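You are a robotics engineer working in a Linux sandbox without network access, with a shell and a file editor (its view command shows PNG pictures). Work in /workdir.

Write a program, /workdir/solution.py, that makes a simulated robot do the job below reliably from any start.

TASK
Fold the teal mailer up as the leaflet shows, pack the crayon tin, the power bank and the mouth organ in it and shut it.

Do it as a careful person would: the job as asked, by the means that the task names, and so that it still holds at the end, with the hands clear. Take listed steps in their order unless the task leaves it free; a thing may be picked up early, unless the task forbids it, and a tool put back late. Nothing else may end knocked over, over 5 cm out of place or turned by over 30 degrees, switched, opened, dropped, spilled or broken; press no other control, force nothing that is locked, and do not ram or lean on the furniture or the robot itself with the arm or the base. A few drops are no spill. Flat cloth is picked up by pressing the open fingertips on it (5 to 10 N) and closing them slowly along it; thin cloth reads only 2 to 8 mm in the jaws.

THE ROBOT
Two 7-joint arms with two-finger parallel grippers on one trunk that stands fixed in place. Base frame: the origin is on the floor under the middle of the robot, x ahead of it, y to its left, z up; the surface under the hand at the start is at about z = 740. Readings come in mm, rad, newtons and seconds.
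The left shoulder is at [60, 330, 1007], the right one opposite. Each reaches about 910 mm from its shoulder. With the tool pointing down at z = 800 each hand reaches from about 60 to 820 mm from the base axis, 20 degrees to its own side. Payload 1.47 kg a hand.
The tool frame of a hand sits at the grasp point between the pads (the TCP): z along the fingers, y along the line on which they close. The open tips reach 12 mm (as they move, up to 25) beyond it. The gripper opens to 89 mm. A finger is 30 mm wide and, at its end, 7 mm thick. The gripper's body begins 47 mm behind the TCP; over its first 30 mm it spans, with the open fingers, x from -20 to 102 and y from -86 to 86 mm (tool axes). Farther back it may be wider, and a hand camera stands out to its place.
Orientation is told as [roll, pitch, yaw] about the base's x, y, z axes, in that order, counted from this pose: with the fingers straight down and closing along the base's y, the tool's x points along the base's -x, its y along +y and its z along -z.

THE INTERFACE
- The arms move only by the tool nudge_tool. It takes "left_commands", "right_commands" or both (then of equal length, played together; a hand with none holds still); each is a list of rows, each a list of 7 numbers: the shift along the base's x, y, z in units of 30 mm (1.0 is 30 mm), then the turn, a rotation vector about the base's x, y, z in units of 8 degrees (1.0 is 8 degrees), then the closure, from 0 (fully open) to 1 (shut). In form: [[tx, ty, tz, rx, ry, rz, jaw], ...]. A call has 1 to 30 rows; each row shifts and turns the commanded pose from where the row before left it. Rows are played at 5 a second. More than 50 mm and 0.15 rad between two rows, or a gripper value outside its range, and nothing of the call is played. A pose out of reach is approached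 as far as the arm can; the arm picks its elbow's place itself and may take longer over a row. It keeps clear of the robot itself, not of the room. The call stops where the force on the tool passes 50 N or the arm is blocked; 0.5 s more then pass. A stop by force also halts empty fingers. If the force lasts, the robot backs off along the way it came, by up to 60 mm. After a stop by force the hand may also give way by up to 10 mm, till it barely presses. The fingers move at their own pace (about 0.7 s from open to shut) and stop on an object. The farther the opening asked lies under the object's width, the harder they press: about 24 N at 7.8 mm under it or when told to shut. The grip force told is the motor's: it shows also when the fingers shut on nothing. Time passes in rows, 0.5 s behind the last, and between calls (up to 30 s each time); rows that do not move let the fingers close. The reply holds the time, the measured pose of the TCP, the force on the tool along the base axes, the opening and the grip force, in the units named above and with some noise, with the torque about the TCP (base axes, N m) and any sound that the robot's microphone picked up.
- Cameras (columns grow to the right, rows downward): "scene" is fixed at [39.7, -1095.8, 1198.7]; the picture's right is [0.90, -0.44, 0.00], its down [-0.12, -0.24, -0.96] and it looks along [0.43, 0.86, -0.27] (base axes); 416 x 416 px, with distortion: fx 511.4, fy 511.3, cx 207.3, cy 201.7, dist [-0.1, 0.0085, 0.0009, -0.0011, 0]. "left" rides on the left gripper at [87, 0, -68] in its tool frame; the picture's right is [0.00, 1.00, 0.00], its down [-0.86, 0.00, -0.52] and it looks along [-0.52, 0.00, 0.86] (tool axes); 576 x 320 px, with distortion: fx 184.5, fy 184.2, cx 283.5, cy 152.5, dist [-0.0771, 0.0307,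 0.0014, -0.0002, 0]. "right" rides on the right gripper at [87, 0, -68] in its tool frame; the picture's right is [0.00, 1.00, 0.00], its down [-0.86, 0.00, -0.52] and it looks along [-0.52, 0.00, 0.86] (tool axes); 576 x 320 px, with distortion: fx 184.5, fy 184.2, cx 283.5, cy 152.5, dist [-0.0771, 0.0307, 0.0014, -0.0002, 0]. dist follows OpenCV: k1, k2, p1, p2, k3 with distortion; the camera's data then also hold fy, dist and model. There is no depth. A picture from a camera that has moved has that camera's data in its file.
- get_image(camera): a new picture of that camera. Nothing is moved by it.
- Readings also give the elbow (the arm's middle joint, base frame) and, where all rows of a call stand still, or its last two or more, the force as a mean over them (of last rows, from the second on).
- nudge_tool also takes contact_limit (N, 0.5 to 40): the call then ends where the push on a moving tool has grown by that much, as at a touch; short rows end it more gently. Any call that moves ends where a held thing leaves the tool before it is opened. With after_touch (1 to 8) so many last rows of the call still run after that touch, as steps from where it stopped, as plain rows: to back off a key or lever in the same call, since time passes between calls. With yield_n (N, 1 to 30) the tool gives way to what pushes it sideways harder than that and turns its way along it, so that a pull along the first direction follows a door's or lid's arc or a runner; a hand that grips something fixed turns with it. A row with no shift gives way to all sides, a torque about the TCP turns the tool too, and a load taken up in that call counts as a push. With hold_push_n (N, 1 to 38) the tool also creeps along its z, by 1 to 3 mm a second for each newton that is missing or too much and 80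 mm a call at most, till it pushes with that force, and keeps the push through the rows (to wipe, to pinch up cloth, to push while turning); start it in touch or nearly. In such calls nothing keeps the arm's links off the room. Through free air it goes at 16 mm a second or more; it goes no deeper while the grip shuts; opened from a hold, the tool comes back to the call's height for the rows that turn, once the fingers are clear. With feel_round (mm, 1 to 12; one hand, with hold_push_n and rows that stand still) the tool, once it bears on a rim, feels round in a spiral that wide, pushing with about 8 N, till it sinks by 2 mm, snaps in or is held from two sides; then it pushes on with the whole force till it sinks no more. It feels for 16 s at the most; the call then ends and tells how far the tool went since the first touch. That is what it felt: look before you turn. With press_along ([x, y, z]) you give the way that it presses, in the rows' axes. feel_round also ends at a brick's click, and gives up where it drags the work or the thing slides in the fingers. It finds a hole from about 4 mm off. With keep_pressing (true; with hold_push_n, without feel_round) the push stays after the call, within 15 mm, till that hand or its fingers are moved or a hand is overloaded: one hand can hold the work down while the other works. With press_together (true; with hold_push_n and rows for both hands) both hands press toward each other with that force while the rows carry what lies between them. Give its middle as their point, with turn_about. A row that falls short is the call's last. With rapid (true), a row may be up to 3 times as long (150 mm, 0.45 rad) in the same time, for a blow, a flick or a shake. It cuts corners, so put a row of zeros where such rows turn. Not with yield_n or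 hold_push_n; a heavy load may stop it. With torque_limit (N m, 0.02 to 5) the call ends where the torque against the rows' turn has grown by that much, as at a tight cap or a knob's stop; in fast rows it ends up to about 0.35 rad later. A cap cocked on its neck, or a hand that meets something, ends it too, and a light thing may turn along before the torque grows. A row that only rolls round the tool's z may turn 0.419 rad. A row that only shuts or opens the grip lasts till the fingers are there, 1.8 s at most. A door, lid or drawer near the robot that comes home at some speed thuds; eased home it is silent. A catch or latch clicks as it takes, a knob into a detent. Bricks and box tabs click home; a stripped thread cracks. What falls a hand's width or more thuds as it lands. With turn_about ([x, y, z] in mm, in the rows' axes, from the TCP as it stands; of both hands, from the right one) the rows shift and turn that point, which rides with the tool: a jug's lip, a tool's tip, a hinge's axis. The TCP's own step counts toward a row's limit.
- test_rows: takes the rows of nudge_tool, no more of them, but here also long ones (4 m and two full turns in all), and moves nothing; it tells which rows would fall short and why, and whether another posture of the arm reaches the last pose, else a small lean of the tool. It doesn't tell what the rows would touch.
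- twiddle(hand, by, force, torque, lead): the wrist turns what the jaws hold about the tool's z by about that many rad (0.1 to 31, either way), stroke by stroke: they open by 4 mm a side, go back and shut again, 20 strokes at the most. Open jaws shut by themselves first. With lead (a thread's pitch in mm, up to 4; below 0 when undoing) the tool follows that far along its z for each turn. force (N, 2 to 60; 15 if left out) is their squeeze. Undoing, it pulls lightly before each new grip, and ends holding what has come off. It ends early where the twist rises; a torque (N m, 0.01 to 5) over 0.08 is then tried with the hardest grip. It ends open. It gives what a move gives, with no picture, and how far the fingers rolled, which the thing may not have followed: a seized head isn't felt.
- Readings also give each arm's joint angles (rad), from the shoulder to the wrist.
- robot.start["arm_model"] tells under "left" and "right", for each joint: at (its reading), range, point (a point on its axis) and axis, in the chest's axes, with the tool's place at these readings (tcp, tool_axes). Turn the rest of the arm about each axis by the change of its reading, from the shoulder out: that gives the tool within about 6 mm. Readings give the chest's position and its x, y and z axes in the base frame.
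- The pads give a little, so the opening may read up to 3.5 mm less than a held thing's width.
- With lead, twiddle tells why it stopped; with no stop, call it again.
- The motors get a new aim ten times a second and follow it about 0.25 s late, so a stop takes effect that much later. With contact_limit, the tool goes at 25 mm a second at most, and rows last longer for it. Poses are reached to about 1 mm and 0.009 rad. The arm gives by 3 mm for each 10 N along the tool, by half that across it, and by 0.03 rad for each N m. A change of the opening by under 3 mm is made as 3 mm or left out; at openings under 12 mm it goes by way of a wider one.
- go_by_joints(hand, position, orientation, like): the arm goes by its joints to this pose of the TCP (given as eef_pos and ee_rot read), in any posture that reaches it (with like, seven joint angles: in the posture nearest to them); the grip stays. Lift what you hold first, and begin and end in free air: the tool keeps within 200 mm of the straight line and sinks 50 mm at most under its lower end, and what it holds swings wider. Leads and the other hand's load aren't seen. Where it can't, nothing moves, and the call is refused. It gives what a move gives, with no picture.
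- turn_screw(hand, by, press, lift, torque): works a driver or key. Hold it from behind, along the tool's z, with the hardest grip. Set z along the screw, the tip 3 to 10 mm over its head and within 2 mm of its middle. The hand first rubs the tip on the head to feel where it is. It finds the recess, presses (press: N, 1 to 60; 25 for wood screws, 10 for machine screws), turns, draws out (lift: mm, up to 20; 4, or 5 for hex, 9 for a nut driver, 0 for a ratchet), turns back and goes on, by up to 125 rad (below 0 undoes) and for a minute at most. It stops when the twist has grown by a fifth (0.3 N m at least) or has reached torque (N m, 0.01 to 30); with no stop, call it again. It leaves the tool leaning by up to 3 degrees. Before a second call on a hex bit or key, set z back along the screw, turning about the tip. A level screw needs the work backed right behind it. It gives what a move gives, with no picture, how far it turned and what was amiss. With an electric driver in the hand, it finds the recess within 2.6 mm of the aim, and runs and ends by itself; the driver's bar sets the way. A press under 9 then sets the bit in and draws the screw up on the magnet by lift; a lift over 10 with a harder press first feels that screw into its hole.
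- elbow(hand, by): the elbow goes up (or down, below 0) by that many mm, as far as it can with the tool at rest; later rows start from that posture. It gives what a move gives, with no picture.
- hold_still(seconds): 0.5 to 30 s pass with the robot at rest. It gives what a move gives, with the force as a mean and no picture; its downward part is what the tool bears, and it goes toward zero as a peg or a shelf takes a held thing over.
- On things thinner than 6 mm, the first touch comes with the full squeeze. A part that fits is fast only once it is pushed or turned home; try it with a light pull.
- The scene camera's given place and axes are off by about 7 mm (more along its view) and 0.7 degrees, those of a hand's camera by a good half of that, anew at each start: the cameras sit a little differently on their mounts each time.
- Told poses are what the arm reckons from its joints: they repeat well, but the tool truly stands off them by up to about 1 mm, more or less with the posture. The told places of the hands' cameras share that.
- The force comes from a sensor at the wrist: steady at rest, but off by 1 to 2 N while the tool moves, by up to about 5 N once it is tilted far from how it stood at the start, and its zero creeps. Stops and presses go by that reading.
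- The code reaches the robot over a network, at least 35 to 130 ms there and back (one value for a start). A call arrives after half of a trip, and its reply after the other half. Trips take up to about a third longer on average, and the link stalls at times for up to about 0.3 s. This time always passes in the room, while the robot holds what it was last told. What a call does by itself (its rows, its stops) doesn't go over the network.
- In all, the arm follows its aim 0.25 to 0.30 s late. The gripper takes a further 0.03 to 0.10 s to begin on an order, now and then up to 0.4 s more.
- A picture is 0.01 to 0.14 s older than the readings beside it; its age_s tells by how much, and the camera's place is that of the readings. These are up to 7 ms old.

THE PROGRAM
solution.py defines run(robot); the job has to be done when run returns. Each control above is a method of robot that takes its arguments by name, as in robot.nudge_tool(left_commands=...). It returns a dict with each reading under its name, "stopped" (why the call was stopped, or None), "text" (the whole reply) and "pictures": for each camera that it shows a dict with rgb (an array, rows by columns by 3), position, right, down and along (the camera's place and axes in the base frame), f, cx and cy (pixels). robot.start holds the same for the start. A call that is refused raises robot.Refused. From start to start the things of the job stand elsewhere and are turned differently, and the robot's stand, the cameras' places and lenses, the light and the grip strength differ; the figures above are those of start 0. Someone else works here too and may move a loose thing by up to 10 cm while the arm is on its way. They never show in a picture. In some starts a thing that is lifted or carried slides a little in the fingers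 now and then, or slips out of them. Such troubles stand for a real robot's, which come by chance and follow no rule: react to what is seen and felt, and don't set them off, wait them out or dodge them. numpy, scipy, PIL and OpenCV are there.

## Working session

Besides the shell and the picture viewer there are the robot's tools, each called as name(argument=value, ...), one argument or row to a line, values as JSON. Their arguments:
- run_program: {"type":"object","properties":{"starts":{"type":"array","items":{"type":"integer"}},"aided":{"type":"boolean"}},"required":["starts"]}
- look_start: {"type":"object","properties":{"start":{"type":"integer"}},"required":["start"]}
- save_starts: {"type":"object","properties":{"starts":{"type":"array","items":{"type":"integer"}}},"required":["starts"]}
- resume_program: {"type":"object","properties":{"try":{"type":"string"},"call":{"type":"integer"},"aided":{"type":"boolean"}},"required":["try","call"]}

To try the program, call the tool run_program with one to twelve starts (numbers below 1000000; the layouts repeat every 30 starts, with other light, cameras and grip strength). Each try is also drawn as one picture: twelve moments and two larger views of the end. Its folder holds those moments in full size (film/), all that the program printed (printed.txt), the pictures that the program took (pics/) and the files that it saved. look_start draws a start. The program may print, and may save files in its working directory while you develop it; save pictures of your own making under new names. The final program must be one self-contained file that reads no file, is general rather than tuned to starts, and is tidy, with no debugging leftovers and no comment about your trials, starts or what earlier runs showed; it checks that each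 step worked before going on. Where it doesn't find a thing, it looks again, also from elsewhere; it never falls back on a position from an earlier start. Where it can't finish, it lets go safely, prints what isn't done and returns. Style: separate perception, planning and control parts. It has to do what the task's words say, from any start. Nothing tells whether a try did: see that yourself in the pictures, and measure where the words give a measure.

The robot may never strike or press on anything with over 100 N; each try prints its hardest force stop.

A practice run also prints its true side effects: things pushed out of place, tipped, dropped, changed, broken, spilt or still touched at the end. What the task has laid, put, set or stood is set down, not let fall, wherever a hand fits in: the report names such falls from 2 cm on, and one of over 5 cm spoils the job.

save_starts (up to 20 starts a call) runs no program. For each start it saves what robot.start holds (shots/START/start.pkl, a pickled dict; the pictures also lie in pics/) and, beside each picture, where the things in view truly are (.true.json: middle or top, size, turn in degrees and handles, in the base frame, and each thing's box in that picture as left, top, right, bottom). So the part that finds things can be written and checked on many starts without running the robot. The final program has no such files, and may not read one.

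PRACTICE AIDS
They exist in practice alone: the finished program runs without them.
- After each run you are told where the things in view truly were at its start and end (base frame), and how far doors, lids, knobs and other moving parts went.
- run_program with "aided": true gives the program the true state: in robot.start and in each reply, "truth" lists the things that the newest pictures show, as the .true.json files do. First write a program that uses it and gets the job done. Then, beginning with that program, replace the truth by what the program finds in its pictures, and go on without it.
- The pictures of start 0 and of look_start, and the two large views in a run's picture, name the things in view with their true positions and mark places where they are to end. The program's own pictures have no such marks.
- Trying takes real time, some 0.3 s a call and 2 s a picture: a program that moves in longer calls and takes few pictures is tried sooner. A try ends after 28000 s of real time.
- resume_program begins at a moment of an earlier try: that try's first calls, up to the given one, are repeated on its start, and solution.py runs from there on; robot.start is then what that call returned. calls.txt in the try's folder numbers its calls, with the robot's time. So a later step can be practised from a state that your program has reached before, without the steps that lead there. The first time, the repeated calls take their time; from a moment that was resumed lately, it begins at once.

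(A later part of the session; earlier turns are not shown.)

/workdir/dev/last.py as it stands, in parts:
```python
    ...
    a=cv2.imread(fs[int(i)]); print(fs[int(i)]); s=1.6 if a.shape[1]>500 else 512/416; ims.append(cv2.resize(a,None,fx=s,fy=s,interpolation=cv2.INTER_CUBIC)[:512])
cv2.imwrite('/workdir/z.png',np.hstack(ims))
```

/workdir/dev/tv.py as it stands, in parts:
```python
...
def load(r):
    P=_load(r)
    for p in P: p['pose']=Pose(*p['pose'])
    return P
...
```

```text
truly, at the start (base frame, mm): teal mailer middle [459.0, 22.0, 741.0], turned -81.0 degrees; crayon tin middle [473.0, -393.0, 748.0], turned -20.0 degrees; teal mailer inside top [463.0, 23.0, 743.0], turned -81.0 degrees; power bank middle [652.0, -267.0, 748.0], turned 139.0 degrees; mouth organ middle [427.0, 323.0, 749.0], turned -115.0 degrees; teal mailer left outer wall middle [440.0, 147.0, 741.0], turned to -0.0 degrees (shut 90.0, open 0.0); teal mailer left wall top middle [434.0, 182.0, 741.0], turned to 0.0 degrees (shut 90.0, open 0.0); teal mailer left inner wall middle [429.0, 217.0, 741.0], turned to 0.0 degrees (shut 90.0, open 0.0); teal mailer left back ear middle [528.0, 150.0, 741.0], turned to 0.0 degrees (shut 90.0, open 0.0); teal mailer left front ear middle [355.0, 122.0, 741.0], turned to -0.0 degrees (shut 90.0, open 0.0); teal mailer back wall middle [548.0, 36.0, 741.0], turned to -0.0 degrees (shut 90.0, open 0.0); teal mailer front wall middle [372.0, 8.0, 741.0], turned to 0.0 degrees (shut 90.0, open 0.0); teal mailer right inner wall middle [490.0, -173.0, 741.0], turned to 0.0 degrees (shut 90.0, open 0.0); teal mailer left lid wing middle [617.0, 155.0, 741.0], turned to 0.0 degrees (shut 90.0, open 0.0); teal mailer right wall top middle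 [485.0, -138.0, 741.0], turned to 0.0 degrees (shut 90.0, open 0.0); teal mailer right front ear middle [391.0, -105.0, 741.0], turned to -0.0 degrees (shut 90.0, open 0.0)
truly, at the end (base frame, mm): teal mailer right wall top middle [488.0, -66.0, 806.0], turned to 92.8 degrees (shut 90.0, open 0.0); teal mailer left wall top middle [486.0, 115.0, 806.0], turned to 93.0 degrees (shut 90.0, open 0.0); teal mailer right lid wing middle [489.0, -56.0, 780.0], turned to 94.4 degrees (shut 90.0, open 0.0); teal mailer left lid wing middle [487.0, 104.0, 780.0], turned to 95.4 degrees (shut 90.0, open 0.0); teal mailer right outer wall middle [488.0, -69.0, 774.0], turned to 89.6 degrees (shut 90.0, open 0.0); teal mailer left outer wall middle [486.0, 118.0, 774.0], turned to 89.6 degrees (shut 90.0, open 0.0); teal mailer right inner wall middle [488.0, -62.0, 774.0], turned to 86.5 degrees (shut 90.0, open 0.0); teal mailer left inner wall middle [486.0, 111.0, 774.0], turned to 86.3 degrees (shut 90.0, open 0.0); teal mailer lid middle [487.0, 25.0, 804.0], turned to 91.1 degrees (shut 90.0, open 0.0); teal mailer back wall middle [543.0, 25.0, 774.0], turned to 91.2 degrees (shut 90.0, open 0.0); teal mailer front wall middle [430.0, 24.0, 774.0], turned to 89.2 degrees (shut 90.0, open 0.0); leaflet middle [893.0, -68.0, 873.0], turned -104.0 degrees
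truly, parts that move: teal mailer left outer wall turns from 90 (shut) to 0 (open) degrees: -0 at the start, -0 to 90.4 on the way, 89.6 at the end; teal mailer left wall top turns from 90 (shut) to 0 (open) degrees: 0 at the start, 0 to 99.2 on the way, 93 at the end; teal mailer left inner wall turns from 90 (shut) to 0 (open) degrees: 0 at the start, 0 to 109.6 on the way, 86.3 at the end; teal mailer left back ear turns from 90 (shut) to 0 (open) degrees: 0 at the start, -45.9 to 151.2 on the way, 89.5 at the end; teal mailer left front ear turns from 90 (shut) to 0 (open) degrees: -0 at the start, -44.4 to 150.3 on the way, 89.5 at the end; teal mailer back wall turns from 90 (shut) to 0 (open) degrees: -0 at the start, -0.7 to 151.3 on the way, 91.2 at the end; teal mailer front wall turns from 90 (shut) to 0 (open) degrees: 0 at the start, -5 to 150.9 on the way, 89.2 at the end; teal mailer right inner wall turns from 90 (shut) to 0 (open) degrees: 0 at the start, 0 to 109.3 on the way, 86.5 at the end

start 135: the program ran to its end; ended at 875 s after 379 calls; force stops 0; side effects: none; picture: runs/056_start135/film.png
truly, at the start (base frame, mm): teal mailer middle [560.0, -72.0, 741.0], turned -106.0 degrees; crayon tin middle [608.0, -358.0, 748.0], turned 140.0 degrees; teal mailer inside top [563.0, -73.0, 743.0], turned -106.0 degrees; power bank middle [727.0, -434.0, 748.0], turned -177.0 degrees; mouth organ middle [636.0, 232.0, 749.0], turned -166.0 degrees; teal mailer left front ear middle [507.0, 63.0, 741.0], turned to -0.0 degrees (shut 90.0, open 0.0); teal mailer right inner wall middle [505.0, -261.0, 741.0], turned to 0.0 degrees (shut 90.0, open 0.0); teal mailer left wall top middle [604.0, 83.0, 741.0], turned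 to 0.0 degrees (shut 90.0, open 0.0); teal mailer left outer wall middle [594.0, 49.0, 741.0], turned to -0.0 degrees (shut 90.0, open 0.0); teal mailer left inner wall middle [614.0, 117.0, 741.0], turned to 0.0 degrees (shut 90.0, open 0.0); teal mailer right wall top middle [515.0, -228.0, 741.0], turned to 0.0 degrees (shut 90.0, open 0.0); teal mailer front wall middle [474.0, -47.0, 741.0], turned to 0.0 degrees (shut 90.0, open 0.0); teal mailer right outer wall middle [525.0, -193.0, 741.0], turned to -0.0 degrees (shut 90.0, open 0.0); teal mailer right front ear middle [443.0, -158.0, 741.0], turned to -0.0 degrees (shut 90.0, open 0.0); teal mailer right back ear middle [612.0, -207.0, 741.0], turned to 0.0 degrees (shut 90.0, open 0.0); teal mailer left back ear middle [676.0, 14.0, 741.0], turned to 0.0 degrees (shut 90.0, open 0.0)
truly, at the end (base frame, mm): teal mailer right wall top middle [509.0, -100.0, 806.0], turned to 92.9 degrees (shut 90.0, open 0.0); teal mailer left wall top middle [504.0, 80.0, 806.0], turned to 93.0 degrees (shut 90.0, open 0.0); teal mailer right lid wing middle [510.0, -90.0, 780.0], turned to 93.8 degrees (shut 90.0, open 0.0); teal mailer left lid wing middle [505.0, 70.0, 780.0], turned to 95.5 degrees (shut 90.0, open 0.0); teal mailer right outer wall middle [509.0, -103.0, 774.0], turned to 89.6 degrees (shut 90.0, open 0.0); teal mailer right inner wall middle [509.0, -96.0, 774.0], turned to 86.4 degrees (shut 90.0, open 0.0); teal mailer left outer wall middle [504.0, 84.0, 774.0], turned to 89.6 degrees (shut 90.0, open 0.0); teal mailer left inner wall middle [504.0, 77.0, 774.0], turned to 86.3 degrees (shut 90.0, open 0.0); teal mailer lid middle [507.0, -10.0, 804.0], turned to 91.1 degrees (shut 90.0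, open 0.0); teal mailer back wall middle [562.0, -8.0, 774.0], turned to 91.2 degrees (shut 90.0, open 0.0); teal mailer front wall middle [450.0, -11.0, 774.0], turned to 89.2 degrees (shut 90.0, open 0.0)
truly, parts that move: teal mailer left front ear turns from 90 (shut) to 0 (open) degrees: -0 at the start, -45.7 to 151.2 on the way, 89.5 at the end; teal mailer right inner wall turns from 90 (shut) to 0 (open) degrees: 0 at the start, 0 to 109.4 on the way, 86.4 at the end; teal mailer left wall top turns from 90 (shut) to 0 (open) degrees: 0 at the start, 0 to 99 on the way, 93 at the end; teal mailer left outer wall turns from 90 (shut) to 0 (open) degrees: -0 at the start, -0 to 90.4 on the way, 89.6 at the end; teal mailer left inner wall turns from 90 (shut) to 0 (open) degrees: 0 at the start, 0 to 109.9 on the way, 86.3 at the end; teal mailer right wall top turns from 90 (shut) to 0 (open) degrees: 0 at the start, 0 to 98.5 on the way, 92.9 at the end; teal mailer front wall turns from 90 (shut) to 0 (open) degrees: 0 at the start, -4.5 to 151.2 on the way, 89.2 at the end; teal mailer right outer wall turns from 90 (shut) to 0 (open) degrees: -0 at the start, -0 to 90.4 on the way, 89.6 at the end

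start 138: the program ran to its end; ended at 852 s after 377 calls; force stops 0; side effects: none; picture: runs/056_start138/film.png
truly, at the start (base frame, mm): teal mailer middle [522.0, 54.0, 741.0], turned 51.0 degrees; crayon tin middle [403.0, -375.0, 748.0], turned 23.0 degrees; teal mailer inside top [519.0, 57.0, 743.0], turned 51.0 degrees; power bank middle [726.0, -67.0, 748.0], turned -52.0 degrees; mouth organ middle [488.0, 400.0, 749.0], turned 19.0 degrees; teal mailer right lid wing middle [454.0, 248.0, 741.0], turned to 0.0 degrees (shut 90.0, open 0.0); teal mailer lid middle [386.0, 166.0, 741.0], turned to -0.0 degrees (shut 90.0, open 0.0); teal mailer right back ear middle [528.0, 198.0, 741.0], turned to 0.0 degrees (shut 90.0, open 0.0); teal mailer tuck flap middle [322.0, 219.0, 741.0], turned to -0.0 degrees (shut 90.0, open 0.0); teal mailer back wall middle [454.0, 111.0, 741.0], turned to -0.0 degrees (shut 90.0, open 0.0); teal mailer left inner wall middle [397.0, -98.0, 741.0], turned to 0.0 degrees (shut 90.0, open 0.0); teal mailer right outer wall middle [603.0, 151.0, 741.0], turned to -0.0 degrees (shut 90.0, open 0.0); teal mailer right wall top middle [625.0, 179.0, 741.0], turned to 0.0 degrees (shut 90.0, open 0.0); teal mailer left wall top middle [420.0, -71.0, 741.0], turned to 0.0 degrees (shut 90.0, open 0.0); teal mailer left lid wing middle [319.0, 84.0, 741.0], turned to 0.0 degrees (shut 90.0, open 0.0); teal mailer left front ear middle [517.0, -91.0, 741.0], turned to -0.0 degrees (shut 90.0, open 0.0)
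truly, at the end (base frame, mm): teal mailer left wall top middle [481.0, 85.0, 806.0], turned to 93.0 degrees (shut 90.0, open 0.0); teal mailer right wall top middle [480.0, -95.0, 806.0], turned to 92.8 degrees (shut 90.0, open 0.0); teal mailer left lid wing middle [482.0, 75.0, 780.0], turned to 94.2 degrees (shut 90.0, open 0.0); teal mailer right lid wing middle [481.0, -85.0, 780.0], turned to 93.2 degrees (shut 90.0, open 0.0); teal mailer left outer wall middle [481.0, 89.0, 774.0], turned to 89.6 degrees (shut 90.0, open 0.0); teal mailer right outer wall middle [480.0, -98.0, 774.0], turned to 89.6 degrees (shut 90.0, open 0.0); teal mailer left inner wall middle [481.0, 82.0, 774.0], turned to 86.3 degrees (shut 90.0, open 0.0); teal mailer right inner wall middle [480.0, -91.0, 774.0], turned to 86.6 degrees (shut 90.0, open 0.0); teal mailer lid middle [481.0, -5.0, 804.0], turned to 91.1 degrees (shut 90.0, open 0.0); teal mailer back wall middle [536.0, -5.0, 774.0], turned to 91.2 degrees (shut 90.0, open 0.0); teal mailer front wall middle [424.0, -4.0, 774.0], turned to 89.2 degrees (shut 90.0, open 0.0); leaflet middle [918.0, -14.0, 873.0], turned -90.0 degrees
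truly, parts that move: teal mailer right lid wing turns from 90 (shut) to 0 (open) degrees: 0 at the start, -24.2 to 156.5 on the way, 93.2 at the end; teal mailer lid turns from 90 (shut) to 0 (open) degrees: -0 at the start, -77.1 to 91.3 on the way, 91.1 at the end; teal mailer right back ear turns from 90 (shut) to 0 (open) degrees: 0 at the start, -71.6 to 151.4 on the way, 89.5 at the end; teal mailer tuck flap turns from 90 (shut) to 0 (open) degrees: -0 at the start, -0.1 to 141.9 on the way, 88.5 at the end; teal mailer back wall turns from 90 (shut) to 0 (open) degrees: -0 at the start, -0.6 to 159 on the way, 91.2 at the end; teal mailer left inner wall turns from 90 (shut) to 0 (open) degrees: 0 at the start, 0 to 109 on the way, 86.3 at the end; teal mailer right outer wall turns from 90 (shut) to 0 (open) degrees: -0 at the start, -0 to 90.4 on the way, 89.6 at the end; teal mailer right wall top turns from 90 (shut) to 0 (open) degrees: 0 at the start, 0 to 99.3 on the way, 92.8 at the end
```

```bash
cd /workdir; cat > dev/sheet.py <<'EOF'
import sys, glob, os, cv2, numpy as np
run = sys.argv[1]
cols = []
num = lambda p: int(os.path.basename(p).split('_')[0])
for d in sorted(glob.glob(f'/workdir/runs/{run}_start*')):
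    r = sorted(glob.glob(d + '/pics/*_right.png'), key=num)
    im = cv2.imread(r[-2])[30:190, 220:380]
    im = (255 * (im / 255.) ** 0.55).astype(np.uint8)
    a = cv2.resize(im, (230, 230), interpolation=cv2.INTER_CUBIC)
    f = cv2.imread(sorted(glob.glob(d + '/film/*.png'))[-1])
    w = f.shape[1]; h = f.shape[0]
    xs = np.nonzero(f.max((0, 2)) > 10)[0]
    b = cv2.resize(f[:, xs[0]:xs[-1]], (230, 260), interpolation=cv2.INTER_AREA)
    col = np.vstack([a, b])
    cv2.putText(col, d.split('start')[-1], (5, 20), 0, 0.7, (0, 255, 255), 2)
    cols.append(col)
while len(cols) % 6: cols.append(0 * cols[0])
cv2.imwrite('/workdir/z.png', np.vstack([np.hstack(cols[i:i + 6]) for i in range(0, len(cols), 6)]))
EOF
python3 dev/sheet.py 056; cat runs/056_*/printed.txt; cmp solution.py runs/056_start138/solution.py && echo same
```

```text
While trying to lay the blank out at the table's edge: the power bank is not in the fingers
While trying to pack the crayon tin: the crayon tin is not in the fingers
While trying to lay the blank out at the table's edge: the crayon tin is not in the fingers
same
```

View /workdir/z.png

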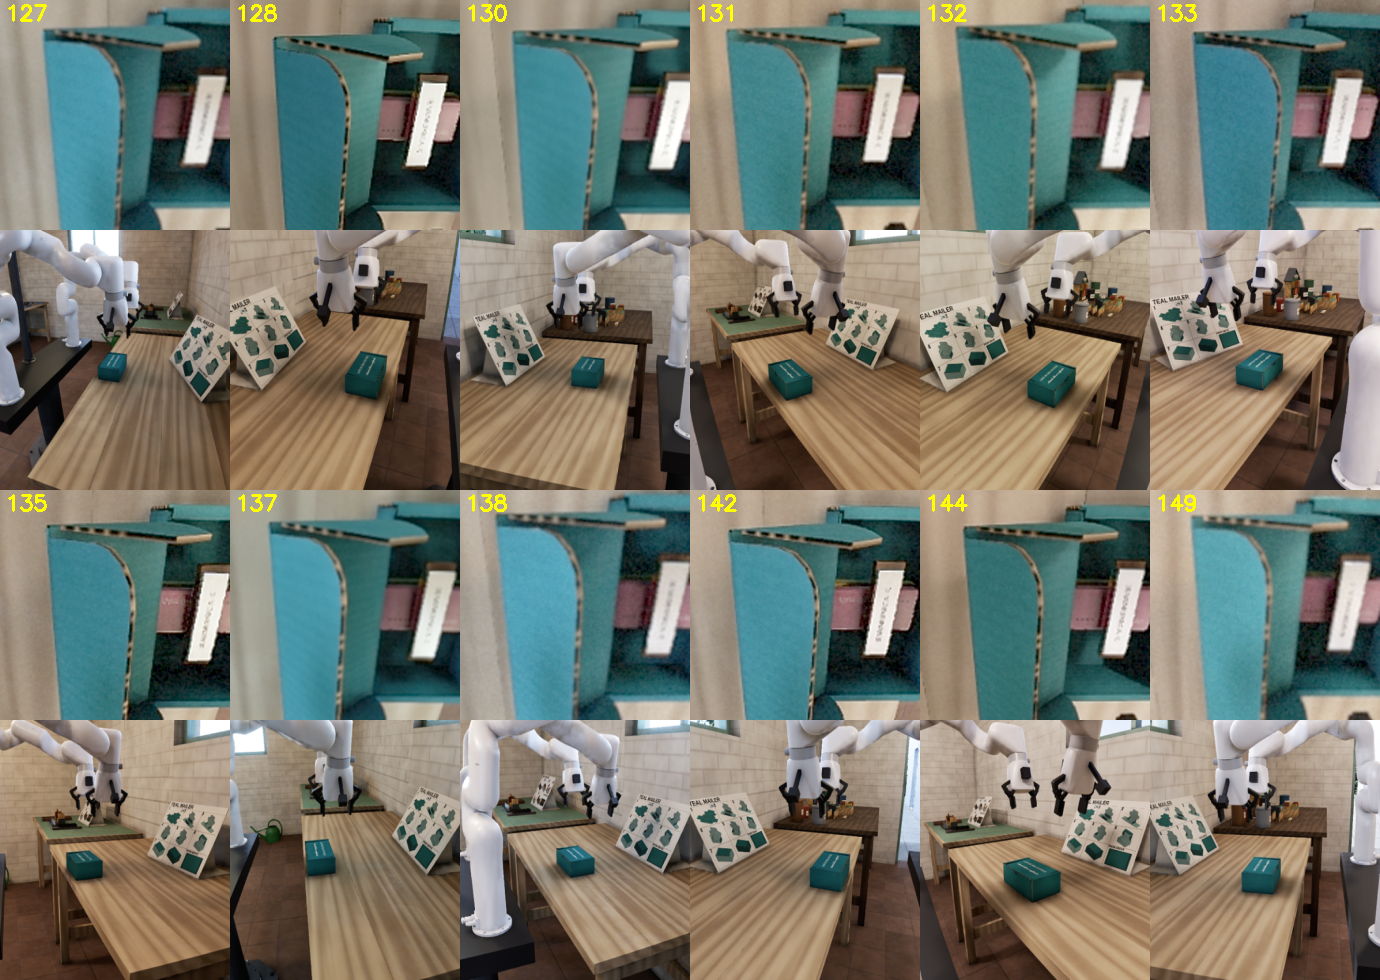

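```bash
cd /workdir; python3 - <<'EOF'
import glob, os, json, cv2, numpy as np
num = lambda p: int(os.path.basename(p).split('_')[0])
tiles=[]
for d in sorted(glob.glob('runs/056_start*')):
    looks=[p for p in sorted(glob.glob(d+'/pics/*_right.png'),key=num) if abs(json.load(open(p[:-3]+'json'))['position'][2]-1035)<8]
    pick=None
    for p in reversed(looks[:-1]):
        im=cv2.imread(p)[60:200,270:390].astype(int)
        b,g,r=im[...,0],im[...,1],im[...,2]
        box=im[35:90,30:80]; b,g,r=box[...,0],box[...,1],box[...,2]
        if ((r>1.45*g)&(b>0.9*g)&(r>40)).sum()<25: pick=p; break
    im=cv2.imread(pick)[60:200,260:400]
    t=cv2.resize((255*(im/255.)**0.6).astype(np.uint8),(200,200),interpolation=cv2.INTER_CUBIC)
    cv2.putText(t,d.split('start')[-1],(5,20),0,0.7,(0,255,255),2); tiles.append(t)
cv2.imwrite('z.png',np.vstack([np.hstack(tiles[:6]),np.hstack(tiles[6:])]))
EOF
cmp solution.py dev/old/final_056.py && grep -n "^import\|^from\|print(" solution.py
```

```text
6:import re
7:from collections import namedtuple
9:import cv2
10:import numpy as np
11:from scipy.ndimage import maximum_filter1d
12:from scipy.optimize import least_squares
13:from scipy.spatial.transform import Rotation
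1147:            print(f"Stopped: {trouble}. Not done: {'; '.join(what for what, _, _ in steps)}.")
1156:                print(f"While trying to {what}: {mishap}")
1176:                    print(f"While taking the {hand} hand away: {mishap}")
```

View /workdir/z.png

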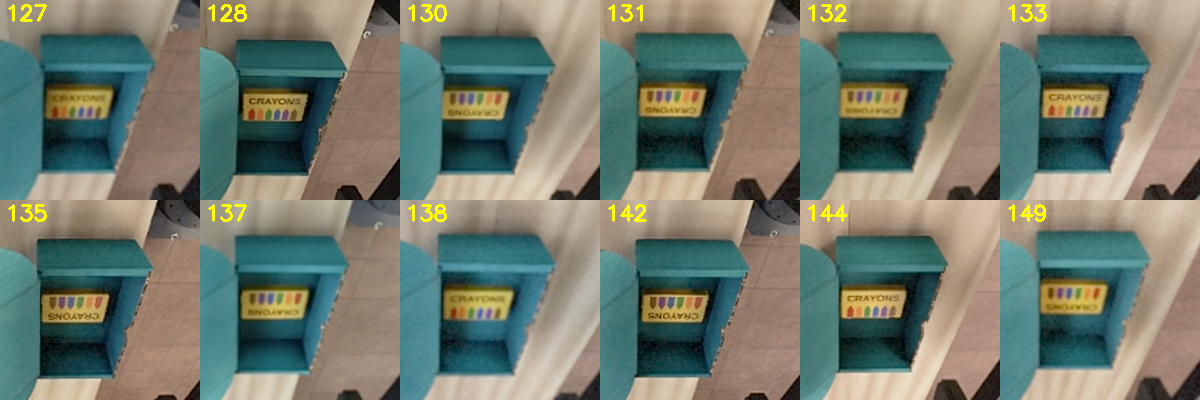

